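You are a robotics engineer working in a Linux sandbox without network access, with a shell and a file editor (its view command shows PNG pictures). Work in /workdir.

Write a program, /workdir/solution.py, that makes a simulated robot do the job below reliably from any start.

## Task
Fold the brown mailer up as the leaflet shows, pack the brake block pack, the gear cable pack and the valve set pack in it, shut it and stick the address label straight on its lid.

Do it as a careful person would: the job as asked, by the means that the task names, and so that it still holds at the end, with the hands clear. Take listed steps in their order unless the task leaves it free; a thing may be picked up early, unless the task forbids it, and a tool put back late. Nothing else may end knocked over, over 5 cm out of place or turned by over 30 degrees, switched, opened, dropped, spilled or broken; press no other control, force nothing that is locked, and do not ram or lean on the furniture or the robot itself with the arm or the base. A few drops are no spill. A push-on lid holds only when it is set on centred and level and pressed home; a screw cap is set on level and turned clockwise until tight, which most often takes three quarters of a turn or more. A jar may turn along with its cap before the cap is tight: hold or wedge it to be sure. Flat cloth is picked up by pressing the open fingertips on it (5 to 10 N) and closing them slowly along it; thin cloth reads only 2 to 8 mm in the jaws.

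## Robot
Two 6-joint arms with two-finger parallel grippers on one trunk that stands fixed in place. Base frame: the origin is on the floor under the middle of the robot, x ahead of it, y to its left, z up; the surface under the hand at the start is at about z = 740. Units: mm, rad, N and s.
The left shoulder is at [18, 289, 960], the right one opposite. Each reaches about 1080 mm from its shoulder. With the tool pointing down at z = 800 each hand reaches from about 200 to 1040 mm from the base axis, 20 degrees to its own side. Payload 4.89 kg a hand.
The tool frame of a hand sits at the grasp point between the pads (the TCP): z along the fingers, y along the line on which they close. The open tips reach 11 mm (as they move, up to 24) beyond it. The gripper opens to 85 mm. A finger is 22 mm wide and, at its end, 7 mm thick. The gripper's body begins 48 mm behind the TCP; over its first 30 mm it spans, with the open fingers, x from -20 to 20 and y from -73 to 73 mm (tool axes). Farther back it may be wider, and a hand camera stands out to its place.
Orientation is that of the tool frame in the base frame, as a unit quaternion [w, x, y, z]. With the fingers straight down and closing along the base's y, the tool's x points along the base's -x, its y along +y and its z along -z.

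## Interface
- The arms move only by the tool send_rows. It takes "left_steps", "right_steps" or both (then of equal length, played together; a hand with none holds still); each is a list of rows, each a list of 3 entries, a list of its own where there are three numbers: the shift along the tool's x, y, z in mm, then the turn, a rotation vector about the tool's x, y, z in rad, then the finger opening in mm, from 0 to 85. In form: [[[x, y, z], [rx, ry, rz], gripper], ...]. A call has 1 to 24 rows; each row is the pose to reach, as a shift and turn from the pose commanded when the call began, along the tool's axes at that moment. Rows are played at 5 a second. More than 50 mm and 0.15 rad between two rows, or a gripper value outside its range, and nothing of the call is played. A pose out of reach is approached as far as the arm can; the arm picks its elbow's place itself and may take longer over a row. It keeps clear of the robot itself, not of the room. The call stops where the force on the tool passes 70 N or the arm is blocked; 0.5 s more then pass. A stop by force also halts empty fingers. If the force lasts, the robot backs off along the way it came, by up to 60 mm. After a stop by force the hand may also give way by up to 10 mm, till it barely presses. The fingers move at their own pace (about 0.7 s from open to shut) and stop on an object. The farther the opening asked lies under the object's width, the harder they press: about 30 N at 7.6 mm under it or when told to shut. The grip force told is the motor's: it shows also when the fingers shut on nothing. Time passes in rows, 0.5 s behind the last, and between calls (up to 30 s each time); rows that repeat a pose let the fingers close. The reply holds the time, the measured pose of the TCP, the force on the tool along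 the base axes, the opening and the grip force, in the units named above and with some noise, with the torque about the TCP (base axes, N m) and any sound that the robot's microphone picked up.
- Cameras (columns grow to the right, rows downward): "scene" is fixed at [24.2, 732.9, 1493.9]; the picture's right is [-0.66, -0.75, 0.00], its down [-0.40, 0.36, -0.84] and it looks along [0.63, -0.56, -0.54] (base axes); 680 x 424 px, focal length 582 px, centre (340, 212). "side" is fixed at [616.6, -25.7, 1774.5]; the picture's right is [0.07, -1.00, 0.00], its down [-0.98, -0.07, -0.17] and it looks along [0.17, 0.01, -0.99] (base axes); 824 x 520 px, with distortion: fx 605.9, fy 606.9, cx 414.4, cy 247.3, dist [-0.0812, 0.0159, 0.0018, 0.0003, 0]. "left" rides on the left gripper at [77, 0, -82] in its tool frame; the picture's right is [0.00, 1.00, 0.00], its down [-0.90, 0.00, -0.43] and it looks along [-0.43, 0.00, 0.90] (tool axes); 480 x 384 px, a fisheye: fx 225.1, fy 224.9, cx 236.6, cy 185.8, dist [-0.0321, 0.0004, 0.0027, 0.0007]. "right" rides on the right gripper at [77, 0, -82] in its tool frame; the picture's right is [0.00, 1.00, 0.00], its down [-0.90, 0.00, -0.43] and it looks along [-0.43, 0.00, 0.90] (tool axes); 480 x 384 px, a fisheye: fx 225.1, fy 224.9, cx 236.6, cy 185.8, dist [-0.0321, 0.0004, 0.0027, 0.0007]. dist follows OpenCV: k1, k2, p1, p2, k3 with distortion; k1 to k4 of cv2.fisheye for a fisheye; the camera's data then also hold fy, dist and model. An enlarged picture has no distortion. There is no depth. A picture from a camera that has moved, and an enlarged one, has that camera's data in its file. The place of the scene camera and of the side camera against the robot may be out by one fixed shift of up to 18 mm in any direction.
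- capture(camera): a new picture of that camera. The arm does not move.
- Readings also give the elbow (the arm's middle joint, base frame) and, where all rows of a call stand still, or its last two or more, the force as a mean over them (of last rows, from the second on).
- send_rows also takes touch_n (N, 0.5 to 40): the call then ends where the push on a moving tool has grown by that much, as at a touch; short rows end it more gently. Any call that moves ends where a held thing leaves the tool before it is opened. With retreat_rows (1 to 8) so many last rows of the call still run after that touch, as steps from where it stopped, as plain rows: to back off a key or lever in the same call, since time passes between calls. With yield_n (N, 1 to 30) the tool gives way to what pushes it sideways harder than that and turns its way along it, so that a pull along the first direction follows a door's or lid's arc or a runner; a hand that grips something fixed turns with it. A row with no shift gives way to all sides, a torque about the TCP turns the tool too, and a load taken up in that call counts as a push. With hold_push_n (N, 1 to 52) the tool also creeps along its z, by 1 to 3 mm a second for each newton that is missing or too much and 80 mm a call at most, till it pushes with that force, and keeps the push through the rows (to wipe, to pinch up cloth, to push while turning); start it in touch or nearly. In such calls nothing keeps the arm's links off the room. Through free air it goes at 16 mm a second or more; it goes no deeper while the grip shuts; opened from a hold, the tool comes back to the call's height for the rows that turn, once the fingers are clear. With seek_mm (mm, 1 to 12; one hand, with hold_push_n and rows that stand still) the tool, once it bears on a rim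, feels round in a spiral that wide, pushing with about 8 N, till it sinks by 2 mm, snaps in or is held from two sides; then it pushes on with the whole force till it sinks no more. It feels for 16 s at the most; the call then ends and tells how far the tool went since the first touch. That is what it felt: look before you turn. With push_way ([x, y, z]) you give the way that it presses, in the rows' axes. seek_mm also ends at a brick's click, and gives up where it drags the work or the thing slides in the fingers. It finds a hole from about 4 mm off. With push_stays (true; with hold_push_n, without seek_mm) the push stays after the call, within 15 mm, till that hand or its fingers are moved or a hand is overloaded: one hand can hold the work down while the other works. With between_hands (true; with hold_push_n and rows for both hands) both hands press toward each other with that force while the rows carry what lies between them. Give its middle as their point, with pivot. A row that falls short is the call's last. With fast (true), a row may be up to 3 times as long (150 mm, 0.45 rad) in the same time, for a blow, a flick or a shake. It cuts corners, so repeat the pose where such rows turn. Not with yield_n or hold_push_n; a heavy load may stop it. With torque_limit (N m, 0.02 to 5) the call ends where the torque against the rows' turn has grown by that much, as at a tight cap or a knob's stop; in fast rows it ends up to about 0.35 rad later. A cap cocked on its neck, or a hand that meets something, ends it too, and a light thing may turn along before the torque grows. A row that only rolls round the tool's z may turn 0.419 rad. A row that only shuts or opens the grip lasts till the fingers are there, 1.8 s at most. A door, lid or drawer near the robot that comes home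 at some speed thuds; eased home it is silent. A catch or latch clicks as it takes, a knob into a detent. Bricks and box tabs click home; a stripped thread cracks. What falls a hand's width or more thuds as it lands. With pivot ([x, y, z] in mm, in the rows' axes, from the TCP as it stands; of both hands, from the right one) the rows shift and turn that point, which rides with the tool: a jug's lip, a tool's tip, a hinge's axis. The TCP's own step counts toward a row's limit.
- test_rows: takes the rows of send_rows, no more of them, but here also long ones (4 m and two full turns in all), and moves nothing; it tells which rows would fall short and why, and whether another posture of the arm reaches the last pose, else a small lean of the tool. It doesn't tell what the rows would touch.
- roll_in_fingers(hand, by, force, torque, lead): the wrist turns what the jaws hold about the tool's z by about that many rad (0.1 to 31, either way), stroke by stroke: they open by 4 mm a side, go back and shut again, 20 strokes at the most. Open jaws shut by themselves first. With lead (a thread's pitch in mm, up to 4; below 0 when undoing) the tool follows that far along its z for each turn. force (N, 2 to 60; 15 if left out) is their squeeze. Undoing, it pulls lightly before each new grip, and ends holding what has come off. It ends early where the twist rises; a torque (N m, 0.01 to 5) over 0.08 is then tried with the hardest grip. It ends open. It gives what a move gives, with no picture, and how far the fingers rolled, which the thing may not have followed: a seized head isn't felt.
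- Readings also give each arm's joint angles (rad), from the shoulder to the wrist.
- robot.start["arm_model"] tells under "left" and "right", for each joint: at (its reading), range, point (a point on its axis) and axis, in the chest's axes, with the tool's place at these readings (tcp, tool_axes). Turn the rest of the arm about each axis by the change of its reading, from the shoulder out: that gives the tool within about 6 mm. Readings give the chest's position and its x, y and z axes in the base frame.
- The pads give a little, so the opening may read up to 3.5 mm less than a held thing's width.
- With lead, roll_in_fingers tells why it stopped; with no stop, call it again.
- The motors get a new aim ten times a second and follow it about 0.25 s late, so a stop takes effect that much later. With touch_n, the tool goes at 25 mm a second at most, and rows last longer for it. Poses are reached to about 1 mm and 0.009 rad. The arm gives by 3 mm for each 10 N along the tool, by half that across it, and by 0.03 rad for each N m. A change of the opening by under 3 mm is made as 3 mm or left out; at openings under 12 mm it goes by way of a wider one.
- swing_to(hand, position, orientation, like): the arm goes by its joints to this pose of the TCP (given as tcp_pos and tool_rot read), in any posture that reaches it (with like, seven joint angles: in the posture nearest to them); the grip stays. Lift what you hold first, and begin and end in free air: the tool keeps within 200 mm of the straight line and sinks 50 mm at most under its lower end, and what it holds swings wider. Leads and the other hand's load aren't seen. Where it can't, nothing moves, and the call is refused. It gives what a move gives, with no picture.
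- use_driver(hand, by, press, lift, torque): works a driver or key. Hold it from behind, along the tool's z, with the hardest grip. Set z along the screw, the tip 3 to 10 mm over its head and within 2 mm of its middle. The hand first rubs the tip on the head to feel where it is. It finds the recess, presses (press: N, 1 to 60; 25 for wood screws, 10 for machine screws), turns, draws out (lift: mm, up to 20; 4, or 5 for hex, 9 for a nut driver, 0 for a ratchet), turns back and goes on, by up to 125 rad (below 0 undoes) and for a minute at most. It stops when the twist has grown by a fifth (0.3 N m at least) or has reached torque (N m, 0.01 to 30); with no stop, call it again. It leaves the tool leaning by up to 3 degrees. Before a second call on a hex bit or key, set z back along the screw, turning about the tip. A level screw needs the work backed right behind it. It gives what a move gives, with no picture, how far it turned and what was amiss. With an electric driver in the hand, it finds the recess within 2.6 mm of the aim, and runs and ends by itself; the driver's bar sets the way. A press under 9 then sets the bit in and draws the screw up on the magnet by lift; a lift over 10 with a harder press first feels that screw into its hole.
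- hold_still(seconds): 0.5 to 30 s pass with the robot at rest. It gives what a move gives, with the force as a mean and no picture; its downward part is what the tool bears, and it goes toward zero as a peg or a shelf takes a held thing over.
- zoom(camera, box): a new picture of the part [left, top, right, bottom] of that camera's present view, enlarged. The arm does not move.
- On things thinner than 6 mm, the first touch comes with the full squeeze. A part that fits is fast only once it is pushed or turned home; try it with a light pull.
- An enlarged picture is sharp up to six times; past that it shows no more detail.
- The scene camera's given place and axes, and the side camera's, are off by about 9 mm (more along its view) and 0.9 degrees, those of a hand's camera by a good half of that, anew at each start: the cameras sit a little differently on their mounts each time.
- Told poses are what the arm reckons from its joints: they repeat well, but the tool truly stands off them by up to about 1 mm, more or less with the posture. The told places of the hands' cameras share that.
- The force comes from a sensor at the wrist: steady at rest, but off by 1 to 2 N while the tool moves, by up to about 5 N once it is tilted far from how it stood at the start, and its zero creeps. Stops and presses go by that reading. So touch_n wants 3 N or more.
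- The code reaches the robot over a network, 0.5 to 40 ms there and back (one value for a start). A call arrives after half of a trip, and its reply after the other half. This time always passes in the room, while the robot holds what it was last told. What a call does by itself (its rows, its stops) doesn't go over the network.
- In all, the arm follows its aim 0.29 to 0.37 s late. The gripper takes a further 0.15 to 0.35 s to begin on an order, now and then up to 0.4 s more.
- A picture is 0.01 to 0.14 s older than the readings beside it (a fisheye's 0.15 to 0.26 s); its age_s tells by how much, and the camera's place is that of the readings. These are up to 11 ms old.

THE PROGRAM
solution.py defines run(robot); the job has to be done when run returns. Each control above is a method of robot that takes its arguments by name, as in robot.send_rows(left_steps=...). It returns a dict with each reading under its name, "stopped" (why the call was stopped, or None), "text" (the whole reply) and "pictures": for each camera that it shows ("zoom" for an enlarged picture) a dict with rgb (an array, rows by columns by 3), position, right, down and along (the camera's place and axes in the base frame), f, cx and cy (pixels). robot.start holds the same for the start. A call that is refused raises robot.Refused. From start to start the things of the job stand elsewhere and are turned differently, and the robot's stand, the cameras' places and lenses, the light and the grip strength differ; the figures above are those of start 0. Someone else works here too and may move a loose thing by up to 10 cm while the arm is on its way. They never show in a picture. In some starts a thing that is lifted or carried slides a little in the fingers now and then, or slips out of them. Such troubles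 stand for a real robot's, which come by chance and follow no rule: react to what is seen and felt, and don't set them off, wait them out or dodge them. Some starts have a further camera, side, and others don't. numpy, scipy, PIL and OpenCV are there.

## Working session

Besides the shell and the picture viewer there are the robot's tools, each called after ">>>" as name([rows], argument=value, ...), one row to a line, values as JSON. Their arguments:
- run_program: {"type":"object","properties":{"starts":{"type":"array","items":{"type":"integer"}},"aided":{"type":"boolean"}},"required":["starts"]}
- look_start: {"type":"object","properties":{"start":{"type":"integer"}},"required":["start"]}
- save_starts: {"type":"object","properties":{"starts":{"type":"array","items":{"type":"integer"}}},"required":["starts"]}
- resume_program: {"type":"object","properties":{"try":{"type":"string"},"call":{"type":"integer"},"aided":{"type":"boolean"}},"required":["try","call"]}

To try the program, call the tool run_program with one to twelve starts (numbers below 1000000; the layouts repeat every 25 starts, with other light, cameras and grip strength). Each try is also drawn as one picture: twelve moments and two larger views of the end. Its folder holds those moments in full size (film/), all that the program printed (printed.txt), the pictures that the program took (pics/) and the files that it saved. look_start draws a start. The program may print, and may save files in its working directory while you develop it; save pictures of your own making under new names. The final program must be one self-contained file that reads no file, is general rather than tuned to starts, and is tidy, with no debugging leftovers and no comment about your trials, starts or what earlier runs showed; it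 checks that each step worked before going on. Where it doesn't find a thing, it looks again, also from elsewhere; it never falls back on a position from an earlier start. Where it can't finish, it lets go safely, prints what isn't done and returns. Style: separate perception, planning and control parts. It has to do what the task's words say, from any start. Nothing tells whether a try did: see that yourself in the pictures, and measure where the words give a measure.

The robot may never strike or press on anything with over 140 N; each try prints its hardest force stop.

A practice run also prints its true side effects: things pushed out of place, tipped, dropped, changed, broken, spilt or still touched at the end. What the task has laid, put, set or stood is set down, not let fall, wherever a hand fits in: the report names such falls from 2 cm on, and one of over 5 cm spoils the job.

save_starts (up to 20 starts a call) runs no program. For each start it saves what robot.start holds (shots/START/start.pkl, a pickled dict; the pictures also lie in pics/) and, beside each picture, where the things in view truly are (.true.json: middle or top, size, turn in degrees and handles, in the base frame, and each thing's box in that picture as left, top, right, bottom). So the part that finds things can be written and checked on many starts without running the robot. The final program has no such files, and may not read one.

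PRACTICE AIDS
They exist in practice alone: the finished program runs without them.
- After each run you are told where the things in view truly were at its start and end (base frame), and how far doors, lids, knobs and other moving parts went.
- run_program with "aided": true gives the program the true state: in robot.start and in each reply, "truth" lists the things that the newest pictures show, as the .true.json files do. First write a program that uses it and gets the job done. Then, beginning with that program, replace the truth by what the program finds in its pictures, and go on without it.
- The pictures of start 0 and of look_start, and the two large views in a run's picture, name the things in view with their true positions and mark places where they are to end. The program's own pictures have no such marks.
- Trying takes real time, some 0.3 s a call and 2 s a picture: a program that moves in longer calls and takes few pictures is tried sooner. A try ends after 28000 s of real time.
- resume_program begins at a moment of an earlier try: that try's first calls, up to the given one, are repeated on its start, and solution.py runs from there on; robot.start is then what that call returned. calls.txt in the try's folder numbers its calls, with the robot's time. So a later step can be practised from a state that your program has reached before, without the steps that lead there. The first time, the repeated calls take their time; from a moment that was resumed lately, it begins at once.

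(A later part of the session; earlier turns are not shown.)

```bash
cd /workdir; cat src/5_job.py
```

```text
# ======================================================================================
# The job: its steps, each checked and tried again if need be
# ======================================================================================

TRIES = 4
CRUISE_HEIGHT = 260


def both(name, angle):
    return {f'{side} {name}': angle for side in HANDS}


class Job:
    """Keeps what is known of the things, and does the steps of the job."""

    def __init__(self, robot):
        self.rig = Rig(robot)
        self.eyes = Eyes()
        self.room = None
        self.mailer, self.folds = None, {}
        self.station = None
        self.packs = {}
        self.label = None
        self.carried = None

    def steps(self):
        return [('find the things', self.survey),
                ('bring the mailer to the edge of the table', self.bring_to_edge),
                ('fold the front wall', self.fold_front_wall),
                ('fold the back wall', self.fold_back_wall),
                ('fold the ears', self.fold_ears),
                ('fold the side walls', self.fold_side_walls),
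                ('put the packs in', self.pack_all),
                ('fold the wings and the tuck', self.fold_lid),
                ('shut the lid', self.shut_lid),
                ('stick the label on', self.stick_label)]

    # ---- Looking

    def shots(self, cameras=HANDS):
        pictures = {camera: self.rig.picture(camera) for camera in cameras}
        return [self.eyes.shot(camera, picture, self.rig.balls()) for camera, picture in pictures.items()]

    def stance(self):
        """A frame near the mailer, square to the robot, in which the places to look from are given."""
        x, y = (720, 0) if self.mailer is None else self.mailer[:2, 3]
        return planar(np.clip(x, 620, 760), np.clip(y, -120, 120), -90, TABLE)

    def home(self, hand):
        return path([self.stance() @ for_hand(hand, HOME)], opening=0)

    def rise(self, hand, height):
        """The hand's way up to a height: back along its own axis until it is over the walls, then straight up."""
        back = drawn_back(self.rig.aim[hand], 100)
        back = back if self.rig.reaches(hand, back) else self.rig.aim[hand]
        return path([back, raised(back, max(0, TABLE + height - back[2, 3]))])

    def go_home(self, hands=HANDS):
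        """The hands rise, then go to the sides of the mailer. Neither may be under or round anything."""
        self.rig.move({hand: self.rise(hand, 170) + self.home(hand) for hand in hands})

    def views(self, hands=HANDS):
        """Shots from one lookout after the other, for as long as they are asked for."""
        for lookout, hand in product(LOOKOUTS, hands):
            self.rig.move({hand: path([self.stance() @ for_hand(hand, lookout)])})
            shots = self.shots([hand])
            self.rig.move({hand: self.home(hand)})
            yield shots

    def find(self, what, detect, shots, hands=HANDS):
        """What detect finds in the shots, or else in further ones from elsewhere."""
        found = detect(shots)
        if found is None:
            self.go_home(hands)
            for more in self.views(hands):
                found = detect(more)
                if found is not None:
                    break
            else:
                raise Trouble(f'the {what} is not to be seen')
        return found

    def look(self, guesses=(), hands=HANDS):
        """Measure the mailer's pose and folds. guesses are changes that its folds may have undergone."""
        loose = {name: 4 for name in PANELS if 'wall' in name or 'ear' in name or name in ('lid', 'tuck')
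                 if abs(self.folds.get(name, 0)) > 10}
        loose.update({name: 15 for guess in guesses for name in guess})
        guesses = [{**self.folds, **guess, 'base': 0} for guess in (*guesses, {})]
        # While the back wall is bent only a little, the lid may lie flat and hold the base up.
        guesses += [{**folds, 'base': folds['back wall']} for folds in guesses if 10 < folds.get('back wall', 0) < 60]
        self.mailer, self.folds = self.find(
            'mailer', lambda shots: self.eyes.mailer(shots, self.mailer, guesses, loose), self.shots(hands), hands)

    def survey(self):
        """Find all the things, calibrate the hands' cameras on the flat mailer and feel for the table's edge."""
        start = [self.eyes.shot(camera, self.rig.robot.start['pictures'][camera], self.rig.balls())
                 for camera in (*HANDS, 'scene')]
        for _ in range(TRIES):
            self.mailer = self.find('mailer', self.eyes.flat_mailer, start)
            self.go_home()
            start = self.shots()
            shots = start + [shot for more in self.views() for shot in more]
            mailer = self.eyes.calibrate(shots, self.find('mailer', self.eyes.flat_mailer, start))
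            if mailer is not None:
                break
        else:
            raise Trouble('the views of the mailer do not agree')
        self.mailer = mailer
        self.label = self.find('label', self.eyes.label_on_stand, shots)
        for pack in PACKS:
            self.packs[pack] = self.find(pack.name, lambda some: self.eyes.pack(some, pack), shots)
        left, right = (self.feel_edge(hand) for hand in HANDS)
        yaw = np.degrees(np.arctan2(*(right - left)[1::-1]))
        self.room = Room(planar(np.interp(0, [right[1], left[1]], [right[0], left[0]]), 0, yaw, TABLE))
        self.rig.table_front = min(left[0], right[0])

    def feel_edge(self, hand):
        """A point on the table's front edge, beside the mailer."""
        points = solid_points(mailer_solids(self.mailer, {}))
        front = points[points[:, 0] < points[:, 0].min() + 110, 1]
        y = max(front.max() + 45, 150) if hand == 'left' else min(front.min() - 45, -150)

        def probe(x, z):
            return tool((x, y, TABLE + z), attitude(0, 0, 180))

        for x in points[:, 0].min() - np.array([60, 130, 200]):
            x = min(x, 620)
            self.rig.move({hand: path([probe(x, 130), probe(x, 30)])})
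            if not self.rig.feel(hand, probe(x, -12)) and self.rig.feel(hand, probe(x + 260, -12)):
                edge = self.rig.measured(hand)[0, 3] + 11
                self.rig.move({hand: path([probe(edge - 40, -12), probe(edge - 40, 130)]) + self.home(hand)})
                return np.array([edge, y])
            self.rig.move({hand: path([raised(self.rig.aim[hand], 130)])})
        raise Trouble('the edge of the table is not to be felt')

    # ---- Moving the mailer and shoving packs

    def handy(self, stations, erected):
        """Those stations at which the arms have reach to spare, or else all of them."""
        far = [(hand, shift(y=14) @ frame) for hand, frames in farthest_poses(erected).items() for frame in frames]
        return [station for station in stations
                if all(self.rig.reaches(hand, station @ frame) for hand, frame in far)] or stations

    def bring_to_edge(self):
        stations = self.handy(self.room.folding_stations(), erected=False)
        route, blocking = self.room.plan(self.mailer, self.packs, self.label, stations)
        self.station = route[-1]
        for _ in range(TRIES):
            if not blocking:
                break
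            sweep = self.room.sweep(route)
            for pack in sorted(blocking, key=lambda pack: -self.room.along(self.packs[pack])):
                self.shove(pack, lambda spot: not self.room.in_the_way(
                    route, sweep, solid_points([(spot, pack.slab)]), 28))
            self.go_home()
            self.look()
            route, blocking = self.room.plan(self.mailer, self.packs, self.label, [self.station])
        for goal in route[1:-1]:
            self.drag(goal, lambda: self.room.length(self.mailer, goal) < 25)
        self.seat(exactly=True)

    def seated(self, exactly):
        """Whether the mailer is at its station: exactly so where its sides are to overhang as planned."""
        sides = np.array([(-142, -55, 0), (142, -55, 0)])
        along, depth, _ = np.abs(apply(inverse(self.station) @ self.mailer, sides) - sides).max(axis=0)
        return along < 20 and depth < (6 if exactly else 16)

    def seat(self, exactly=False):
        """Bring the mailer to its station, if it is not there."""
        if self.folds.get('front wall', 0) < 60:
            self.drag(self.station, lambda: self.seated(exactly))
            return
        for _ in range(TRIES):
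            if self.seated(exactly):
                return
            self.slide()
        raise Trouble('the mailer does not stay where it is put')

    def drag(self, goal, arrived):
        """Drag the flat mailer with two fingertips."""
        for _ in range(4 * TRIES):
            if arrived():
                return
            tracks = self.room.stroke(self.mailer, goal, self.folds)
            poses = {hand: [fingertip(point, DOWN, attitude(10, 180, 180)) for point in track]
                     for hand, track in tracks.items()}
            self.rig.move({hand: path([raised(poses[hand][0], z) for z in (110, 30)]) for hand in HANDS})
            self.rig.move({hand: path([raised(poses[hand][0], 2)], 10) for hand in HANDS})
            self.rig.move({hand: path([raised(poses[hand][0], -4)], 3, wait=0.4)
                           + path([raised(frame, -4) for frame in poses[hand]], wait=0.4)
                           + path([raised(poses[hand][-1], 15)], 10) for hand in HANDS})
            self.mailer = self.room.leg(self.mailer, goal, [min(1, 110 / self.room.length(self.mailer, goal))])[0]
            self.go_home()
            self.look()
        raise Trouble('the mailer does not follow the fingers')

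    def slide(self):
        """Slide the mailer to its station by its front wall."""
        here = self.mailer @ panel_frames(self.folds)['base'] @ FRONT_PINCH
        there = self.station @ FRONT_PINCH
        self.rig.move({'right': path([drawn_back(here, 190), here @ shift(z=-35)], opening=44)})
        if not self.rig.feel('right', here):
            self.rig.grip('right', 0)
            if self.rig.width('right') > 1:
                self.rig.move({'right': path([there], 15, wait=0.4)})
                self.mailer = self.station
            self.rig.grip('right', 44)
        self.go_home()
        self.look()

    def cruise(self, hand, target, opening):
        """Go to a pose from above, passing over the open lid."""
        here = self.rig.aim[hand]
        if np.linalg.norm((target - here)[:2, 3]) > 30:
            height = CRUISE_HEIGHT if self.folds.get('back wall', 0) > 10 > self.folds.get('lid', 0) else 130
            self.rig.move({hand: self.rise(hand, height) + path([drawn_back(target, height), target], opening=opening)})
        else:
            self.rig.move({hand: path([target], opening=opening)})

    def free_for_hand(self, frame, opening):
        """Whether the right hand reaches the pose, and can come down to it clear of the mailer."""
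        points = solid_points(mailer_solids(self.mailer, self.folds))[::3]
        points = points[points[:, 2] > TABLE + 12]
        way = [frame, *(drawn_back(raised(frame, 70), height) for height in span(100, CRUISE_HEIGHT, 40))]
        return (all(hand_gap(place, opening, points) > 8 for place in way)
                and all(self.rig.reaches('right', place) for place in (way[0], way[1], way[-1])))

    def sight(self, pack):
        """Look for a pack from where the right hand is. Tells whether it lies where it was thought to."""
        before, shots = self.packs[pack], self.shots(['right'])
        found = self.eyes.pack(shots, pack, around(before))
        self.packs[pack] = found if found is not None else self.find(
            pack.name, lambda some: self.eyes.pack(some, pack), shots)
        return found is not None and min(self.room.length(before, end) for end in grips(pack, found)) < 25

    def shove(self, pack, suits):
        """Drag a pack with the fingertips until it lies at a place that suits."""
        for _ in range(2 * TRIES):
            start = self.packs[pack]
            if suits(start):
                return
            press = next((frame for frame in shoving_poses(pack, start) if self.free_for_hand(frame, 0)), None)
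            if press is None:
                raise Trouble(f'the {pack.name} is out of reach')
            self.cruise('right', raised(press, 70), 0)
            if not self.sight(pack):
                continue
            flat = [solid for solid in mailer_solids(self.mailer, self.folds) if solid[0][2, 2] > 0.99]
            start, press = self.packs[pack], shift(*(self.packs[pack] - start)[:3, 3]) @ press
            spot = self.room.parking(pack, self.packs, flat, suits)
            way = (spot - start)[:3, 3]
            way *= min(1 + 12 / np.linalg.norm(way), 70 / np.linalg.norm(way))
            self.rig.move({'right': path([raised(press, 20)])})
            idle = self.rig.lift_force('right')
            if self.rig.feel('right', raised(press, -5)):
                self.rig.bear_down('right', 9, idle)
                end = shift(*way * OVERDRAG) @ self.rig.aim['right']
                self.rig.move({'right': path([end], 10, wait=0.4)})
                self.packs[pack] = shift(*way) @ start
            self.rig.move({'right': path([raised(self.rig.aim['right'], 75)], 20)})
            self.sight(pack)
        raise Trouble(f'the {pack.name} does not follow the fingers')

    # ---- Folding

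    def play(self, hand, waypoints, side='right'):
        """Run a path that is given in the mailer's frame, mirrored if it is for the left side."""
        waypoints = [point._replace(pose=for_hand(side, point.pose)) for point in waypoints]
        self.rig.move({hand: placed(self.mailer, waypoints)})

    def confirm(self, hand):
        """Look once more, with this hand's camera, just before the mailer is worked on."""
        before = self.mailer
        self.look(hands=[hand])
        distance, angle = apart(before, self.mailer)
        if distance > 10 or angle > 4:
            raise Trouble('the mailer has moved')

    def hold(self, hold, side='right'):
        """Press the mailer on the table with the hand from the other side."""
        hand, spot = OTHER[side], self.mailer @ for_hand(side, hold.pose)
        self.rig.move({hand: path([raised(spot, 130), raised(spot, 70)], opening=hold.opening)})
        idle = self.rig.lift_force(hand)
        if not self.rig.feel(hand, raised(spot, -6)) or self.rig.measured(hand)[2, 3] > spot[2, 3] + 8:
            raise Trouble('the mailer is not under the fingers')
        self.rig.bear_down(hand, hold.force, idle)

    def back_off(self):
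        """Take both hands off whatever they are at, and out of the way."""
        pinching = [hand for hand in HANDS if self.rig.opening[hand] == 0 and self.rig.width(hand) > 1]
        for hand in pinching:
            self.rig.grip(hand, self.rig.width(hand) + 25)
        self.rig.move({hand: path([self.rig.aim[hand] @ shift(z=-70)], 15) for hand in HANDS
                       if self.rig.aim[hand][2, 3] < TABLE + 200 or hand in pinching} or {'left': self.home('left')})
        self.go_home()

    def work(self, action, outcomes, wanted, exactly=False):
        """Do an action on the mailer until the wanted folds are seen to lie in their ranges.

        outcomes are the changes of its folds that the action may bring, the intended one first.
        """
        def amiss():
            return [name for name, (low, high) in wanted.items() if not low <= self.folds.get(name, 0) <= high]

        for attempt in range(TRIES):
            if not amiss():
                return
            self.seat(exactly or attempt > 0)
            try:
                action()
                self.go_home()
            except Trouble as trouble:
                print(f'Starting a step over: {trouble}')
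                self.back_off()
            self.look(outcomes)
        for name in amiss():
            raise Trouble(f'the {name} stands at {self.folds.get(name, 0):.0f} degrees')

    def held(self, hold, plan, side='right'):
        """An action: one hand holds the mailer down while the other runs the path that plan gives."""
        def action():
            self.hold(hold, side)
            self.confirm(side)
            self.play(side, plan(), side)
        return action

    def fold_front_wall(self):
        self.work(self.held(BACK_WALL_HOLD, plan_back_crease),
                  [{'back wall': 27}], {'back wall': (18, 50)}, exactly=True)
        self.work(self.held(FLAT_HOLD, plan_front_wall),
                  [{'front wall': 94, **both('front ear', -42)}, {'front wall': 45}],
                  {'front wall': (80, 110)}, exactly=True)

    def fold_back_wall(self):
        def press_over():
            self.held(SIDE_HOLD, lambda: plan_back_wall(self.folds['back wall']))()
            self.play('left', plan_lid_recline())
            self.hold(SIDE_HOLD)
            self.play('right', plan_back_overfold() + plan_back_release())

        self.work(self.held(BASE_HOLD, lambda: plan_back_lift(self.folds['back wall'])),
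                  [{'back wall': 41}], {'back wall': (34, 70)})
        self.work(press_over, [{'back wall': 89, 'lid': -18, **both('back ear', -25)}, {'back wall': 85, 'lid': 0},
                               {'back wall': EARS_DOWN, 'lid': -18}, {'back wall': 65}],
                  {'back wall': (76, 150), 'lid': (-35, -8)})
        self.work(self.held(SIDE_HOLD, plan_back_freeing), [{'back wall': 89}], {'back wall': (76, 108)})

    def fold_ears(self):
        for side in ('right', 'left'):
            self.fold_ear_pair(side)

    def fold_ear_pair(self, side):
        ears = {end: f'{side} {end} ear' for end in ('back', 'front')}

        def plan():
            return [point for end, ear in ears.items() if self.folds[ear] < 60
                    for point in plan_ear(end, self.folds[f'{end} wall'], self.folds[ear])]

        self.work(self.held(INSIDE_HOLD, plan, side),
                  [dict.fromkeys(ears.values(), 82), *({ear: 82} for ear in ears.values())],
                  dict.fromkeys(ears.values(), (60, 110)))

    def fold_side_walls(self):
        for side in ('right', 'left'):
            self.crease_side(side)
            self.close_side(side)

    def crease_side(self, side):
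        outer = f'{side} outer wall'
        waypoints = (plan_uprighting() if side == 'right' else []) + plan_side_crease()
        self.work(self.held(FIRM_INSIDE_HOLD, lambda: waypoints, side),
                  [{outer: 30, 'front wall': 90, 'back wall': 90}], {outer: (22, 60)}, exactly=True)

    def close_side(self, side):
        outer, top, inner = (f'{side} {name}' for name in ('outer wall', 'wall top', 'inner wall'))

        def plan():
            if self.folds.get(inner, 0) < 30:
                return plan_side_wall(self.folds[outer])
            return plan_uprighting() + plan_side_retake(self.folds[outer])

        def close():
            self.rig.heard = ''
            self.held(FIRM_INSIDE_HOLD, plan, side)()
            for depth in (7, 11):
                self.play(side, plan_side_press(depth), side)
                if 'click' in self.rig.heard:
                    break

        self.work(close, [{outer: 90, top: 86, inner: 93, f'{side} front ear': 90, f'{side} back ear': 90},
                          {outer: 46, top: 37, inner: 65}, {outer: 46}], {outer: (82, 98)})

    # ---- Packing

    def grip_for(self, pack, frame):
        """The pack's pose as seen from an end from which the hand can take it, or None."""
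        return next((end for end in grips(pack, frame)
                     if self.free_for_hand(end @ pack_grip(pack), pack.width + 18)), None)

    def pick(self, pack):
        """Take a pack from the table. Gives the pose at which it lay."""
        for _ in range(2 * TRIES):
            self.shove(pack, lambda spot: self.grip_for(pack, spot) is not None)
            self.cruise('right', raised(self.grip_for(pack, self.packs[pack]) @ pack_grip(pack), 60), pack.width + 18)
            end = self.grip_for(pack, self.packs[pack]) if self.sight(pack) else None
            if end is None:
                continue
            grip = end @ pack_grip(pack)
            self.rig.move({'right': path([raised(grip, 25)], 20)})
            if not self.rig.feel('right', grip):
                self.rig.grip('right', pack.width - 8)
                if self.holds(pack):
                    self.carried = pack
                    return end
                self.rig.grip('right', pack.width + 18)
            self.rig.move({'right': path([raised(grip, 60)], 20)})
        raise Trouble(f'the {pack.name} is not to be gripped')

    def holds(self, pack):
        return self.rig.squeeze('right') > 5 and abs(self.rig.width('right') - pack.width) < 5

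    def put_in(self, pack):
        start = inverse(self.mailer) @ self.pick(pack)
        self.play('right', path([frame @ pack_grip(pack) for frame in plan_carry(pack, start)], 30))
        if self.holds(pack):
            self.confirm('left')
            above, inside = (frame @ pack_grip(pack) for frame in (above_slot(pack), pack_in_box(pack)))
            self.play('right', path([above, blend(above, inside, 0.7)], 12))
            self.rig.feel('right', self.mailer @ inside)
            self.rig.grip('right', pack.width + 5)
            self.carried = None
            self.play('right', path([above], 15) + path([tool((0, -10, 130), attitude(0, 0, -90))]))
        self.carried = None

    def is_in(self, pack):
        frame = self.eyes.pack(self.shots(['right']), pack, around(self.mailer, 90), CARD)
        if frame is None:
            return False
        x, y, _ = np.abs(solid_points([(inverse(self.mailer) @ frame, pack.slab)])).max(axis=0)
        return x < 88 and y < 58

    def pack_all(self):
        self.station = self.handy(self.room.packing_stations(self.packs, self.label), erected=True)[0]
        for pack in PACKS:
            for _ in range(TRIES):
                self.seat()
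                self.put_in(pack)
                done = self.is_in(pack)
                self.go_home()
                if done:
                    del self.packs[pack]
                    break
                self.look()
                self.packs[pack] = self.find(pack.name, lambda some: self.eyes.pack(some, pack), self.shots())
            else:
                raise Trouble(f'the {pack.name} is not in the box')
        self.look()

    # ---- Shutting

    def fold_lid(self):
        def upright():
            self.play('right', path([raised(WALL_PINCH, 90), raised(WALL_PINCH, 30)], opening=40))
            self.confirm('left')
            self.play('right', path([WALL_PINCH], 10) + path([WALL_PINCH], opening=0, wait=FINGER_TIME))
            self.play('left', plan_lid_uprighting(self.folds['lid']) + plan_lid_release())
            self.play('right', path([WALL_PINCH], opening=40, wait=FINGER_TIME) + path([raised(WALL_PINCH, 70)]))

        def wing(side):
            def action():
                self.play(OTHER[side], plan_lid_pinch(self.folds['lid']), side)
                self.confirm(side)
                self.play(side, plan_wing(), side)
                self.play(OTHER[side], plan_lid_release(), side)
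            return action

        self.work(upright, [{'lid': 0}], {'lid': (-10, 12)})
        for side in ('right', 'left'):
            name = f'{side} wing'
            self.work(wing(side), [{name: 91}, {name: 50}], {name: (80, 110)})
        self.work(self.held(RIM_HOLD, lambda: plan_tuck(self.folds['lid'])),
                  [{'lid': 20, 'tuck': 46}, {'tuck': 46}], {'lid': (8, 45), 'tuck': (32, 90)})

    def shut_lid(self):
        self.work(self.held(RIM_HOLD, lambda: plan_shutting(self.folds['lid'], self.folds['tuck'])),
                  [{'lid': 91, 'tuck': 90}, {'lid': 70, 'tuck': 90}, {'lid': 48, 'tuck': 70}], {'lid': (86, 96)})

    # ---- Labelling

    def take_label(self):
        for _ in range(2 * TRIES):
            before = self.label
            self.cruise('left', before @ LABEL_VIEW, 0)
            shots = self.shots(['left'])
            found = self.eyes.label_on_stand(shots, before)
            self.label = found if found is not None else self.find('label', self.eyes.label_on_stand, shots, ['left'])
            if apart(before, self.label)[0] > 25:
                continue
            self.rig.move({'left': placed(self.label, plan_label_nip())})
            self.rig.move({'left': placed(self.label, plan_label_peel())})
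            return
        raise Trouble('the label is not to be gripped')

    def stick_label(self):
        self.take_label()
        spot = self.mailer @ LABEL_SPOT
        self.rig.move({'left': path([raised(spot @ laying(LABEL_DROOP), 50)], 30)})
        self.confirm('right')
        spot = self.mailer @ LABEL_SPOT
        self.rig.move({'left': placed(spot, path([raised(laying(LABEL_DROOP), 10)], 15)
                                      + path(map(laying, span(LABEL_DROOP, 8, 3)), 4))})
        self.rig.move({'right': placed(spot, path([shift(x=40) @ thumb(25, 60), thumb(25, 8)])
                                       + path([thumb(25, -2)], 4, wait=0.6))})
        self.rig.move({'left': placed(spot, path([raised(laying(8), 3)], opening=20, wait=FINGER_TIME)
                                      + path([shift(y=-40, z=3) @ laying(8)], 6)
                                      + path([shift(-150, -60, 80) @ laying(8)]))})
        self.rig.move({'right': placed(spot, plan_dabs())})
        self.go_home()
        self.look([{'lid': 91}])
        label = self.eyes.label_near(self.shots(), self.mailer @ LABEL_SPOT, ON_TABLE)
        if label is None or abs(yaw_of(inverse(self.mailer) @ label)) > 8:
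            raise Trouble('the label is not seen to lie straight on the lid')

    def let_go(self):
        """End safely: set down what is carried, and take the hands clear."""
        if self.carried is not None and self.holds(self.carried):
            here = self.rig.aim['right']
            self.rig.feel('right', raised(here, TABLE + 24 - here[2, 3]))
            self.rig.grip('right', self.carried.width + 8)
        self.back_off()


def run(robot):
    job = Job(robot)
    steps = job.steps()
    for index, (_, step) in enumerate(steps):
        try:
            step()
        except (Trouble, robot.Refused) as trouble:
            print(f'Stopped: {trouble}. Not done: {", ".join(name for name, _ in steps[index:])}.')
            try:
                job.let_go()
            except (Trouble, robot.Refused) as more:
                print(f'The hands could not be taken clear: {more}.')
            return
    print('The mailer is folded, packed, shut and labelled.')
```

```bash
cd /workdir; cat src/2_perception.py
```

```text
# ======================================================================================
# Perception: from pictures to poses and fold angles
# ======================================================================================
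# A thing is first searched for on a grid, by the colours under its points. Then its
# outline is fitted to the edges in the pictures.

Fit = namedtuple('Fit', 'values support')

CELL = 4
WHOLE_TABLE = (560, 1100, -700, 700)
ON_TABLE = (30, 30, 0, 0, 0, 15)


class Shot:
    """A white-balanced picture, its camera, and which of its pixels the robot does not hide."""

    def __init__(self, camera, picture, mount, balls):
        self.camera = camera
        self.told = pose(picture['position'], axes(picture['along'], np.array(picture['right'])))
        self.frame = self.told @ mount
        self.focal = np.array([picture['f'], picture.get('fy', picture['f'])])
        self.centre = np.array([picture['cx'], picture['cy']])
        self.fisheye = picture['dist'] if picture.get('model') == 'fisheye' else None
        rgb = np.asarray(picture['rgb'], np.float32)
        self.size = rgb.shape[:2]
        self.seen = self.unhidden(balls)
        self.rgb = self.balanced(rgb)
        self.hue, self.saturation, _ = cv2.split(cv2.cvtColor(cv2.blur(self.rgb, (2, 2)), cv2.COLOR_RGB2HSV))

    def project(self, points, frame=None):
        local = apply(inverse(self.frame if frame is None else frame), points)
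        if self.fisheye is None:
            return self.centre + self.focal * local[..., :2] / np.maximum(local[..., 2:], 1)
        radius = np.maximum(np.linalg.norm(local[..., :2], axis=-1, keepdims=True), 1e-9)
        angle = np.arctan2(radius, local[..., 2:])
        bent = angle * np.polyval([*self.fisheye[::-1], 1], np.minimum(angle, 1.4) ** 2)
        return self.centre + self.focal * local[..., :2] * bent / radius

    def unhidden(self, balls):
        seen = np.ones(self.size, np.uint8)
        if self.fisheye is not None:
            rows, columns = np.indices(self.size)
            seen[np.hypot(columns - self.centre[0], rows - self.centre[1]) > self.focal[0]] = 0
        local = apply(inverse(self.frame), balls[:, :3])
        ring = np.array([(*sin_cos(angle), 0) for angle in range(0, 360, 30)])
        for ball, (x, y, z) in zip(balls, local):
            distance = np.linalg.norm((x, y, z))
            if z > 0 and distance > ball[3] + 15:
                radius = (ball[3] + 3) / np.sqrt(1 - (ball[3] / distance) ** 2)
                rim = radius * ring @ axes(ball[:3] - self.frame[:3, 3], self.frame[:3, 0] + 0.01).T
                cv2.fillPoly(seen, [np.clip(self.project(ball[:3] + rim), -3000, 3000).astype(np.int32)], 0)
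        return seen > 0

    def balanced(self, rgb):
        """The picture scaled so that the bright greys, mostly the table, come out as 1."""
        pixels = rgb[self.seen] + 1
        greys = pixels[pixels.max(axis=1) < 1.35 * pixels.min(axis=1)]
        greys = greys if len(greys) > 500 else pixels
        brightness = greys.sum(axis=1)
        return rgb / np.median(greys[brightness >= np.percentile(brightness, 60)], axis=0)

    @staticmethod
    def sample(image, pixels):
        pixels = pixels.astype(np.float32)
        return cv2.remap(image.astype(np.float32), pixels[..., 0], pixels[..., 1], cv2.INTER_LINEAR)

    def cover(self, solids, frame=None):
        """The pixels that the solids take up."""
        mask = np.zeros(self.size, np.uint8)
        for place, slab in solids:
            low, high = np.clip(self.project(apply(place, slab.rims), frame), -2000, 2000)
            for layer in np.linspace(low, high, int(slab.thickness / 1.5) + 1):
                cv2.fillPoly(mask, [np.rint(layer * 8).astype(np.int32)], 1, shift=3)
        return mask > 0

    def coloured(self, hue, within, saturation):
        return ((np.abs((self.hue - hue + 180) % 360 - 180) < within) & (self.saturation > saturation)
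                & (self.rgb.max(axis=2) > 0.08))

    def pack_colour(self, pack):
        return self.coloured(pack.hue, 10, 0.47) if pack.hue < 90 else self.coloured(pack.hue, 18, 0.36)


class Look(namedtuple('Look', 'shot tone vote usable')):
    """A shot as it shows one thing.

    tone is higher on the thing than round it; vote is 1 where a pixel looks like the thing,
    -1 where it does not and 0 where it can't be told; usable marks where edges may be sought.
    """


def card_look(shot):
    packs = np.any([shot.pack_colour(pack) for pack in PACKS], axis=0).astype(np.uint8)
    usable = shot.seen & ~(cv2.dilate(cv2.morphologyEx(packs, cv2.MORPH_OPEN, np.ones((2, 2))), np.ones((7, 7))) > 0)
    vote = np.where(shot.coloured(32, 16, 0.2), 1.0, -1.0) * usable
    return Look(shot, shot.rgb[..., 0] - shot.rgb[..., 2], vote, usable)


def pack_look(shot, pack):
    """The tone is the pack's own colour, with grey and the brown of the card taken out."""
    red, green, blue = cv2.split(shot.rgb)
    if pack.hue < 90:
        tone = (green - blue) - 0.5 * (red - blue)
    else:
        tone = blue - red if pack.hue < 300 else (red - green) - (green - blue)
    colour = cv2.morphologyEx(shot.pack_colour(pack).astype(np.uint8), cv2.MORPH_CLOSE, np.ones((5, 5)))
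    for patch in cv2.findContours(colour, cv2.RETR_EXTERNAL, cv2.CHAIN_APPROX_SIMPLE)[0]:
        if cv2.contourArea(patch) > 0.4 * cv2.contourArea(cv2.convexHull(patch)):
            cv2.fillConvexPoly(colour, cv2.convexHull(patch), 1)
    return Look(shot, tone, np.where(colour, 1.0, -1.0) * shot.seen, shot.seen)


def label_look(shot):
    white = shot.rgb.min(axis=2)
    grey = np.ptp(cv2.blur(shot.rgb, (3, 3)), axis=2) < 0.05 + 0.25 * white
    return Look(shot, white, np.clip((white - 0.4) * 5, -1, 1) * (shot.seen & grey), shot.seen)


def search(looks, groups, area, yaws):
    """The pose on the table at which the groups (points, weight) get the most votes, and their mean vote."""
    points = np.vstack([group for group, _ in groups])
    weights = np.concatenate([np.full(len(group), weight) / len(group) for group, weight in groups])
    heights = np.round(points[:, 2] / 6) * 6
    pad = int(np.linalg.norm(points[:, :2], axis=1).max() / CELL) + 1
    xs, ys = (np.arange(low - pad * CELL, high + pad * CELL, CELL) for low, high in (area[:2], area[2:]))
    layers = {}
    for height in set(heights):
        grid = np.stack(np.meshgrid(xs, ys, [TABLE + height], indexing='ij'), axis=-1)[:, :, 0]
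        votes = np.array([look.shot.sample(look.vote, look.shot.project(grid)) for look in looks])
        layers[height] = votes.sum(axis=0) / np.maximum(np.abs(votes).sum(axis=0), 1)
    rows, columns = len(xs) - 2 * pad, len(ys) - 2 * pad
    best = (-np.inf, None)
    for yaw in yaws:
        cells = np.rint(apply(planar(0, 0, yaw), points)[:, :2] / CELL).astype(int) + pad
        score = np.zeros((rows, columns), np.float32)
        for (i, j), height, weight in zip(cells, heights, weights):
            score += weight * layers[height][i:i + rows, j:j + columns]
        _, top, _, (j, i) = cv2.minMaxLoc(score)
        if top > best[0]:
            best = (top, planar(xs[i + pad], ys[j + pad], yaw, TABLE))
    return best[1], best[0] / np.abs(weights).sum()


def around(thing, reach=130):
    x, y = thing[:2, 3]
    return x - reach, x + reach, y - reach, y + reach


def grid_on(slab, spacing, inner, outer):
    """Points on a slab's top that lie between two distances outside its outline."""
    low, high = slab.corners.min(axis=0) - max(outer, 0), slab.corners.max(axis=0) + max(outer, 0)
    points = np.array([(x, y, slab.thickness) for x in span(low[0] + 3, high[0] - 3, spacing)
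                       for y in span(low[1] + 3, high[1] - 3, spacing)])
    distance = slab.distance(points)
    return points[(distance > inner) & (distance < outer)]


def outline(shot, solids, frame):
    """Which rim points of the solids lie on their joint outline, with pixels and outward normals."""
    cover = shot.cover(solids, frame)
    indices, pixels, normals, first = [], [], [], 0
    for place, slab in solids:
        rims = shot.project(apply(place, slab.rims), frame)
        ahead = np.roll(rims[0], -1, axis=0) - rims[0]
        normal = ahead[:, ::-1] * (1, -1) / (np.linalg.norm(ahead, axis=1, keepdims=True) + 1e-9)
        normal *= np.sign((normal * (rims[0] - rims[0].mean(axis=0))).sum())
        count = rims.shape[1]
        outer = (((rims[1] - rims[0]) * normal).sum(axis=1) > 0) * count + np.arange(count)
        indices.append(first + outer)
        pixels.append(rims.reshape(-1, 2)[outer])
        normals.append(normal)
        first += 2 * count
    indices, pixels, normals = map(np.concatenate, (indices, pixels, normals))
    across = shot.sample(cover, pixels[:, None] + normals[:, None] * np.array([-3, 1.8, 4])[:, None])
    keep = (across[:, 0] > 0.9) & (across[:, 1:] < 0.3).all(axis=1)
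    return indices[keep], pixels[keep], normals[keep]


def edge_offsets(look, pixels, normals, reach, contrast):
    """How far along each normal the tone drops: NaN where it does not, inf where that can't be seen."""
    if not len(pixels):
        return np.zeros(0)
    steps = np.arange(-reach - 2.5, reach + 2.6, 0.5)
    line = pixels[:, None] + normals[:, None] * steps[:, None]
    tone = look.shot.sample(look.tone, line)
    means = np.lib.stride_tricks.sliding_window_view(tone, 4, axis=1).mean(axis=2)
    inside, outside, places = means[:, :-5], means[:, 5:], steps[4:-4]
    drop = inside - outside
    clear = (drop > 0.025) & (drop > contrast * inside) & (inside > 0.025)
    best = np.clip((drop * clear / (1 + (places / reach) ** 2)).argmax(axis=1), 1, len(places) - 2)
    before, peak, after = (drop[np.arange(len(best)), best + k] for k in (-1, 0, 1))
    offsets = places[best] + np.clip(0.25 * (after - before) / np.maximum(2 * peak - before - after, 1e-6), -0.5, 0.5)
    offsets[~clear[np.arange(len(best)), best]] = np.nan
    offsets[look.shot.sample(look.usable, line).min(axis=1) < 0.99] = np.inf
    return offsets


def fit_outline(looks, model, spread, contrast, reaches=(10, 7, 4, 3)):
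    """Fit the values, which start at 0 and may be off by about spread, to the edges in the looks.

    model(values) gives the solids and the cameras' poses. The support is the share of the
    visible outline that ends up on an edge.
    """
    spread = np.array(spread, float)
    values, support = np.zeros(len(spread)), 0.0
    for reach in reaches:
        solids, frames = model(values)
        marks, visible = [], 0
        for look, frame in zip(looks, frames):
            indices, pixels, normals = outline(look.shot, solids, frame)
            offsets = edge_offsets(look, pixels, normals, reach, contrast)
            found = np.isfinite(offsets)
            visible += np.count_nonzero(~np.isinf(offsets))
            marks.append((indices[found], pixels[found] + normals[found] * offsets[found, None], normals[found]))

        def misses(trial):
            trial_solids, trial_frames = model(trial)
            points = solid_points(trial_solids)
            return np.concatenate([((edges - look.shot.project(points[chosen], place)) * across).sum(axis=1)
                                   for look, place, (chosen, edges, across) in zip(looks, trial_frames, marks)])

        miss = misses(values)
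        if len(miss) < 12:
            return Fit(values, 0.0)
        slopes = np.column_stack([(miss - misses(values + 0.01 * step)) * 100 if step.any() else 0 * miss
                                  for step in np.diag(spread)])
        prior, step = values / np.maximum(spread, 1e-9), np.zeros(len(spread))
        for scale in np.geomspace(reach / 2, 0.6, 6):
            weighted = slopes.T / (1 + ((miss - slopes @ step) / scale) ** 2) ** 2
            step = np.linalg.solve(weighted @ slopes + 4 * np.eye(len(spread)), weighted @ miss - 4 * prior)
        values = values + step * spread
        support = np.count_nonzero(np.abs(miss - slopes @ step) < 1.5) / visible
    return Fit(values, support)


def nudge(values):
    """The pose for a shift and a rotation vector (degrees)."""
    return pose(values[:3], cv2.Rodrigues(np.radians(values[3:6]))[0])


def fit_thing(looks, frame, slab, spread, contrast):
    """A slab's pose near the frame, and the support for it."""
    cameras = [look.shot.frame for look in looks]
    fit = fit_outline(looks, lambda values: ([(frame @ nudge(values), slab)], cameras), spread, contrast)
    return frame @ nudge(fit.values), fit.support


class Eyes:
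    """Finds the things in shots. Each method gives None where it does not see its thing."""

    def __init__(self):
        self.mounts = {}

    def shot(self, camera, picture, balls):
        return Shot(camera, picture, self.mounts.get(camera, np.eye(4)), balls)

    def calibrate(self, shots, mailer):
        """Learn how the hands' cameras really sit, from several views of the flat mailer."""
        def mounts(values):
            return {hand: nudge(part) for hand, part in zip(HANDS, values[6:].reshape(2, 6))}

        def model(values):
            cameras = [shot.told @ mounts(values)[shot.camera] for shot in shots]
            return mailer_solids(mailer @ nudge(values), {}), cameras

        spread = ON_TABLE + 2 * (8, 8, 8, 1, 1, 1)
        fit = fit_outline([card_look(shot) for shot in shots], model, spread, 0.6, (12, 10, 7, 4, 3, 3))
        if fit.support < 0.75:
            return None
        self.mounts = mounts(fit.values)
        for shot in shots:
            shot.frame = shot.told @ self.mounts[shot.camera]
        return mailer @ nudge(fit.values)

    @staticmethod
    def search_mailer(looks, folds, area, yaws):
        frames = panel_frames(folds)
        points = np.vstack([apply(frames[name], grid_on(panel.slab, 26, -np.inf, -2))
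                            for name, panel in PANELS.items()])
        return search(looks, [(points, 1)], area, yaws)

    def flat_mailer(self, shots):
        """The rough pose of the flat mailer, wherever it lies."""
        sheet = Slab(rectangle(-280, 280, -170, 330), CARD)
        points = grid_on(sheet, 24, -np.inf, 0)
        distance = np.min([panel.slab.distance(points) for panel in PANELS.values()], axis=0)
        groups = [(points[distance < -2], 1), (points[(distance > 10) & (distance < 50)], -0.7)]
        mailer, score = search([card_look(shot) for shot in shots], groups, WHOLE_TABLE, range(0, 360, 4))
        return mailer if score > 0.5 else None

    def mailer(self, shots, near, guesses, loose):
        """The mailer's pose and folds, from the first guess at its folds unless another suits clearly better."""
        looks = [card_look(shot) for shot in shots]
        cameras = [shot.frame for shot in shots]

        def votes(mailer, folds):
            return sum(look.vote[look.shot.cover(mailer_solids(mailer, folds))].sum() for look in looks)

        def refine(mailer, folds):
            def state(values):
                bent = {name: folds.get(name, 0) + change for name, change in zip(loose, values[6:])}
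                bent['base'] = bent['back wall'] if folds.get('base') else 0
                return mailer @ nudge(values), {**folds, **bent}

            fit = fit_outline(looks, lambda values: (mailer_solids(*state(values)), cameras),
                              ON_TABLE + tuple(loose.values()), 0.6)
            return fit.support, *state(fit.values)

        def likeliest(starts):
            fits = [refine(start, folds) for start, folds in zip(starts, guesses)]
            return fits[np.argmax([votes(*fit[1:]) + 150 * (fit is fits[0]) for fit in fits])]

        best = likeliest([near] * len(guesses))
        if best[0] < 0.75:
            yaws = yaw_of(near) + np.arange(-45, 46, 3)
            farther = likeliest(self.search_mailer(looks, folds, around(near), yaws)[0] for folds in guesses)
            best = max(best, farther, key=lambda fit: votes(*fit[1:]))
        return best[1:] if best[0] > 0.6 else None

    def pack(self, shots, pack, area=WHOLE_TABLE, floor=0.0):
        looks = [pack_look(shot, pack) for shot in shots]
        top, ring = (grid_on(pack.slab, *rule) + (0, 0, floor) for rule in ((9, -np.inf, -2), (14, 6, 20)))
        frame, score = search(looks, [(top, 2), (ring, -1)], area, range(0, 180, 6))
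        if score < 0.3:
            return None
        frame, support = fit_thing(looks, raised(frame, floor), pack.slab, ON_TABLE, 0.5)
        return frame if support > 0.4 else None

    def label_on_stand(self, shots, near=None):
        """The white label over the dark foot of its stand, which lies towards the label's top."""
        looks = [label_look(shot) for shot in shots]
        place, foot = STAND_FOOT
        lift = (0, 0, LABEL_HEIGHT)
        dark, ring = (apply(place, grid_on(foot, *rule)) + lift for rule in ((8, -np.inf, -2), (20, 25, 50)))
        white = grid_on(LABEL, 8, -np.inf, -2) + lift
        if near is None:
            near = raised(search(looks, [(dark, -1), (ring, 0.7)], WHOLE_TABLE, range(0, 180, 30))[0], LABEL_HEIGHT)
        stand = near @ place
        look = max(looks, key=lambda look: np.count_nonzero(look.shot.cover([(stand, foot)]) & look.usable))

        def turned(yaw):
            camera = apply(inverse(planar(*stand[:2, 3], yaw, TABLE) @ shift(y=-place[1, 3])), look.shot.frame[:3, 3])
            through = dark + (camera - dark) * (LABEL_HEIGHT - dark[:, 2:]) / (camera[2] - dark[:, 2:])
            groups = [(white, 1), (dark[LABEL.distance(through) > 2], -1), (ring, 0.5)]
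            return search([look], groups, around(stand, 70), [yaw])

        frame, score = max(map(turned, range(0, 360, 6)), key=lambda option: option[1])
        frame, support = fit_thing([look], raised(frame, LABEL_HEIGHT), LABEL, ON_TABLE, 0.3)
        return frame if score > 0.55 and support > 0.25 else None

    def label_near(self, shots, frame, spread):
        frame, support = fit_thing([label_look(shot) for shot in shots], frame, LABEL, spread, 0.2)
        return frame if support > 0.5 else None
```

```bash
cd /workdir; cat dev/tail_shadow.py dev/tail_resume.py dev/at.py dev/tr.py dev/build.py; cat /tmp/t.py; ls runs | tail -12
```

```text
# ---- dev only: compare the eyes with the truth, record everything
import hashlib, pickle, time as _time
MODE = globals().get('MODE', 'fallback')
TRUTH, RECORD = {}, []
NAMES = {'tuck': 'tuck flap', 'left wing': 'left lid wing', 'right wing': 'right lid wing'}
def SHORT(n): return ''.join(w[0] for w in n.split()) if ' ' in n else n
class Spy:
    def __init__(s, robot):
        s.robot, s.start, s.Refused, s.n, s.t = robot, robot.start, robot.Refused, 0, 0; s.note(robot.start)
    def note(s, r):
        t = r.get('truth') or []
        for x in (t.get('things', []) if isinstance(t, dict) else t): TRUTH[x['name']] = dict(x, n=s.n)
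        s.t = r.get('time_s', s.t)
        if r.get('stopped') and 'as much as was asked' not in r['stopped'] and 'left the tool' not in r['stopped']: print(f'  [{s.n}] STOP', r['stopped'][:90])
        for l in r.get('text', '').split('\n'):
            if 'heard' in l and 'heard: click' not in l: print(f'  [{s.n}]', l[:100])
        return r
    def __getattr__(s, name):
        def call(**k):
            s.n += 1
            return s.note(getattr(s.robot, name)(**k))
        return call
def true_mailer(T=None):
    T = T or TRUTH
    if 'brown mailer' not in T: return None
    t = T['brown mailer']; M = planar(*t['centre'][:2], t['yaw'], TABLE)
    F = {n: T['brown mailer ' + NAMES.get(n, n)]['now'] for n in PANELS if 'brown mailer ' + NAMES.get(n, n) in T}
    if t['tilt'] > 5:
        F['base'] = t['tilt']; M = M @ shift(y=-(54 - 54 * sin_cos(t['tilt'])[1]))
    return M, F
def true_thing(name, T=None):
    t = (T or TRUTH).get(name)
    return None if t is None else planar(*t['centre'][:2], t['yaw'], t['centre'][2] - t['size'][2] / 2)
def pose_error(A, B, sym=360):
    D = inverse(B) @ A
    return np.array([D[0, 3], D[1, 3], (yaw_of(D) + sym / 2) % sym - sym / 2])
def fmt(e): return '(%.1f %.1f %.1f)' % tuple(e)
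_shot = Eyes.shot
def shot(self, camera, picture, balls):
    s = _shot(self, camera, picture, balls)
    s.meta = (camera, {k: v for k, v in picture.items() if k != 'rgb'}, hashlib.sha1(np.ascontiguousarray(picture['rgb']).tobytes()).hexdigest(), balls.astype(np.float32))
    return s
Eyes.shot = shot
def shadow(name):
    real = getattr(Eyes, name)
    def method(self, shots, *args):
        mounts = dict(self.mounts); t0 = _time.process_time()
        got = real(self, shots, *args); dt = _time.process_time() - t0
        RECORD.append(dict(method=name, n=SPY.n, shots=[s.meta for s in shots], mounts=mounts, truth=dict(TRUTH),
                           args=[a.name if isinstance(a, Pack) else a for a in args]))
        extra, bad, want = '', got is None, None
        if name in ('flat_mailer', 'calibrate', 'mailer') and true_mailer():
            M, F = true_mailer(); want = (M, F) if name == 'mailer' else M
            if got is not None:
                e = pose_error(got[0] if name == 'mailer' else got, M); extra = fmt(e)
                bad = max(abs(e[:2])) > (40 if name == 'flat_mailer' else 4) or abs(e[2]) > (12 if name == 'flat_mailer' else 2.5)
                if name == 'mailer':
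                    d = {n: got[1].get(n, 0) - F.get(n, 0) for n in PANELS if n in F or n == 'base'}
                    extra += ' ' + ' '.join(f'{SHORT(n)}={got[1].get(n, 0):.0f}/{F.get(n, 0):.0f}' for n in d if abs(d[n]) > 6)
                    bad |= any(abs(v) > 12 for n, v in d.items() if n in args[2] and args[2][n] > 5)
            if name == 'mailer':
                want = (M, {**args[1][0], 'base': 0, **F}); plain = [g for g in args[1] if not g['base']]
                if len(plain) > 1: extra += ' | true ' + ' '.join(f'{SHORT(n)}={F.get(n, 0):.0f}' for n in plain[0] if plain[0][n] != plain[-1].get(n))
        elif name in ('pack', 'label_on_stand', 'label_near'):
            want = true_thing(args[0].name if name == 'pack' else 'address label')
            if got is not None and want is not None:
                e = pose_error(got, want, 180 if name == 'pack' else 360); extra = fmt(e)
                bad = max(abs(e[:2])) > 6 or abs(e[2]) > 6
            if name == 'pack': extra += ' ' + args[0].name[:4]
        if bad or VERBOSE or '|' in extra: print(f'  [{SPY.n}] {"BAD " if bad else ""}{name}', 'NONE' if got is None else '', extra, f'{dt:.0f}s' if dt > 3 else '')
        return want if bad and MODE == 'fallback' and want is not None else got
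    setattr(Eyes, name, method)
VERBOSE = globals().get('VERBOSE', False)
for _n in [n for n in vars(Eyes) if not n.startswith('_') and n not in ('shot', 'search_mailer') and callable(vars(Eyes)[n]) and not isinstance(vars(Eyes)[n], staticmethod)]: shadow(_n)
LOG = []
_send = Rig.send
def send(self, *a):
    try: return _send(self, *a)
    finally:
        import inspect
        tag = '/'.join([f.function for f in inspect.stack(0)[2:6] if f.function not in ('run', 'play', 'action', '<lambda>', 'work', 'move', 'traced', 'g')][:2])
        LOG.append(dict(n=SPY.n, t=SPY.t, tag=tag, truth=dict(TRUTH), stop=self.reading['stopped'], hands={h: (self.measured(h), self.aim[h], self.reading[h + '_contact_force'], self.width(h)) for h in HANDS}))
Rig.send = send
_steps = Job.steps
def steps(self):
    def wrap(name, f):
        def g():
            print(f'[{SPY.n}] t={SPY.t:.0f} {name}')
            try: f()
            finally: pickle.dump(RECORD, open('record.pkl', 'wb')); pickle.dump(LOG, open('log.pkl', 'wb'))
        return g
    return [(n, wrap(n, f)) for n, f in _steps(self)]
Job.steps = steps
_run = run
def run(robot):
    global SPY
    SPY = Spy(robot)
    _run(SPY)
    print(f'[{SPY.n}] t={SPY.t:.0f} end')
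# ---- dev only: rebuild the job's state at a moment of an earlier try
import glob, json
TRACE = []
def trace(job):
    rig = job.rig; M, F = true_mailer()
    tips = ' '.join(f"{h[0]}{np.round(apply(inverse(M) @ rig.measured(h), (0, 0, tip_length(rig.width(h))))).astype(int).tolist()}F{np.round(M[:3, :3].T @ rig.reading[h + '_contact_force']).astype(int).tolist()}w{rig.width(h):.0f}".replace(' ', '') for h in TRACE_HANDS)
    print(f'   {SPY.n}', tips, TRUTH['brown mailer']['centre'][:2], TRUTH['brown mailer']['yaw'], ' '.join(f'{SHORT(n)}={F.get(n, 0):.0f}' for n in TRACE))
TRACE_HANDS = ['right']
def resumed(robot, run_name, call):
    global SPY
    d = glob.glob(f'/workdir/runs/{run_name}*')[0]; start = int(d.split('start')[-1])
    R = [r for r in pickle.load(open(d + '/record.pkl', 'rb')) if r['n'] <= call]
    TRUTH.update(R[-1]['truth']); RECORD.extend(R)
    SPY = Spy(robot); SPY.n = call
    first = pickle.load(open(f'/workdir/shots/{start % 25}/start.pkl', 'rb'))
    SPY.start = {**first, **SPY.hold_still(seconds=0.5)}
    job = Job(SPY); job.eyes.mounts = R[-1]['mounts']
    for h in HANDS:
        if job.rig.opening[h] < 2: job.rig.opening[h] = 0
    job.mailer, job.folds = true_mailer()
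    job.packs = {p: true_thing(p.name) for p in PACKS}; job.label = true_thing('address label')
    e = min((590, 640, 690), key=lambda v: abs(v - json.load(open('/workdir/dev/layouts.json'))[str(start % 25)]['edge'][1]))
    job.room = Room(planar(e, 0, -90, TABLE)); job.rig.table_front = e
    job.station = job.room.station(job.room.along(job.mailer))
    send = job.rig.send
    def traced(*a):
        try: return send(*a)
        finally:
            if TRACE: trace(job)
    job.rig.send = traced
    return job
def finish(job, first):
    steps = job.steps(); k = [n for n, _ in steps].index(first)
    for n, f in steps[k:]:
        try: f()
        except Trouble as t:
            print('Stopped:', t); break
    print(f'[{SPY.n}] t={SPY.t:.0f} end')
import sys; sys.path.insert(0,'/workdir/dev')
from replay import *
run=Run(sys.argv[1]); r=run.get(int(sys.argv[2]),'mailer'); e=run.eyes(r); M,F=e.mailer(run.shots(r,e),*run.args(r)); print({S.SHORT(k):round(v) for k,v in F.items()},M[:2,3],S.yaw_of(M),S.pose_error(M,S.true_mailer(r['truth'])[0]))
s=open('/tmp/t.py').read().replace('MAILER','np.array(%s); job.folds=%s'%(M.tolist(),{k:float(v) for k,v in F.items()})).replace('ROW)','job.folds["right outer wall"])')
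open('/tmp/t.py','w').write(s)
"""python3 dev/tr.py run first last hands names...  (names: fw bw lid row rwt ..., or packs/label)"""
import sys; sys.path.insert(0,'/workdir/dev')
from replay import *
d=glob.glob(f'/workdir/runs/{sys.argv[1]}*')[0]; a,b=map(int,sys.argv[2:4]); H=[h for h in S.HANDS if h[0] in sys.argv[4]]; N=sys.argv[5:]
for r in pickle.load(open(d+'/log.pkl','rb')):
    if not a<=r['n']<=b: continue
    M,F=S.true_mailer(r['truth']); F={S.SHORT(k):v for k,v in F.items()}; o=[]
    for h in H:
        T,A,f,w=r['hands'][h]; tip=lambda T:np.round(S.apply(S.inverse(M)@T,(0,0,S.tip_length(w)))).astype(int).tolist()
        o.append(f"{h[0]}{tip(T)}F{np.round(M[:3,:3].T@f).astype(int).tolist()}w{w:.0f}".replace(' ',''))
    for n in N:
        t=[x for k,x in r['truth'].items() if k.startswith(n)] if n in('brake','gear','valve','address') else None
        o.append(f"{n[:3]}={np.round(S.apply(S.inverse(M),t[0]['centre'])).astype(int).tolist()}y{t[0]['yaw']-S.yaw_of(M):.0f}t{t[0]['tilt']:.0f}".replace(' ','') if t else f'{n}={F.get(n,0):.0f}')
    print(r['n'],f"{r['t']:.0f}",r['tag'][:18],*o,np.round([*M[:2,3],S.yaw_of(M)]).astype(int).tolist(),(r['stop'] or '')[:30])
import glob,sys
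def source(): return '\n\n'.join(open(f).read() for f in sorted(glob.glob('/workdir/src/[1-5]_*.py')))
def load():
    import types; m=types.ModuleType('sol'); open('/tmp/sol_dev.py','w').write(source()); exec(compile(source(),'/tmp/sol_dev.py','exec'),m.__dict__); return m
if __name__=='__main__':
    tail=''.join('\n\n'+open(f).read() for f in sys.argv[1:])
    open('/workdir/solution.py','w').write(source()+tail)
def run(robot):
    job=resumed(robot,'077_start9',211)
    job.mailer=np.array([[0.03390477832002675, 0.9994250677299771, 0.0, 625.1042987546797], [-0.9994250677299774, 0.033904778320026745, 0.0, -68.34336471831965], [0.0, 0.0, 1.0, 740.0], [0.0, 0.0, 0.0, 1.0]]); job.folds={'base': 0.0, 'back wall': 83.55392542342017, 'front wall': 80.91472720249058, 'left front ear': 81.877389971778, 'right front ear': 81.94162275569282, 'lid': -14.191577886857129, 'left back ear': 85.568934021985, 'right back ear': 85.72575283961007, 'right outer wall': 30.31904410402809}
    W=plan_side_wall(job.folds["right outer wall"])
    job.play('right',W[:24]); job.rig.ROWS_A_CALL=12
    TRACE[:]=['right outer wall','right wall top','right inner wall','right front ear','right back ear','front wall','back wall']
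    job.play('right',W[24:])
    job.rig.ROWS_A_CALL=24
    job.play('right',plan_side_press(7)); print(job.rig.heard)
070_start9
071_start9
072_start9
073_start9
074_start12
075_start12
076_start12
077_start12
077_start5
077_start7
077_start9
078_start9
```

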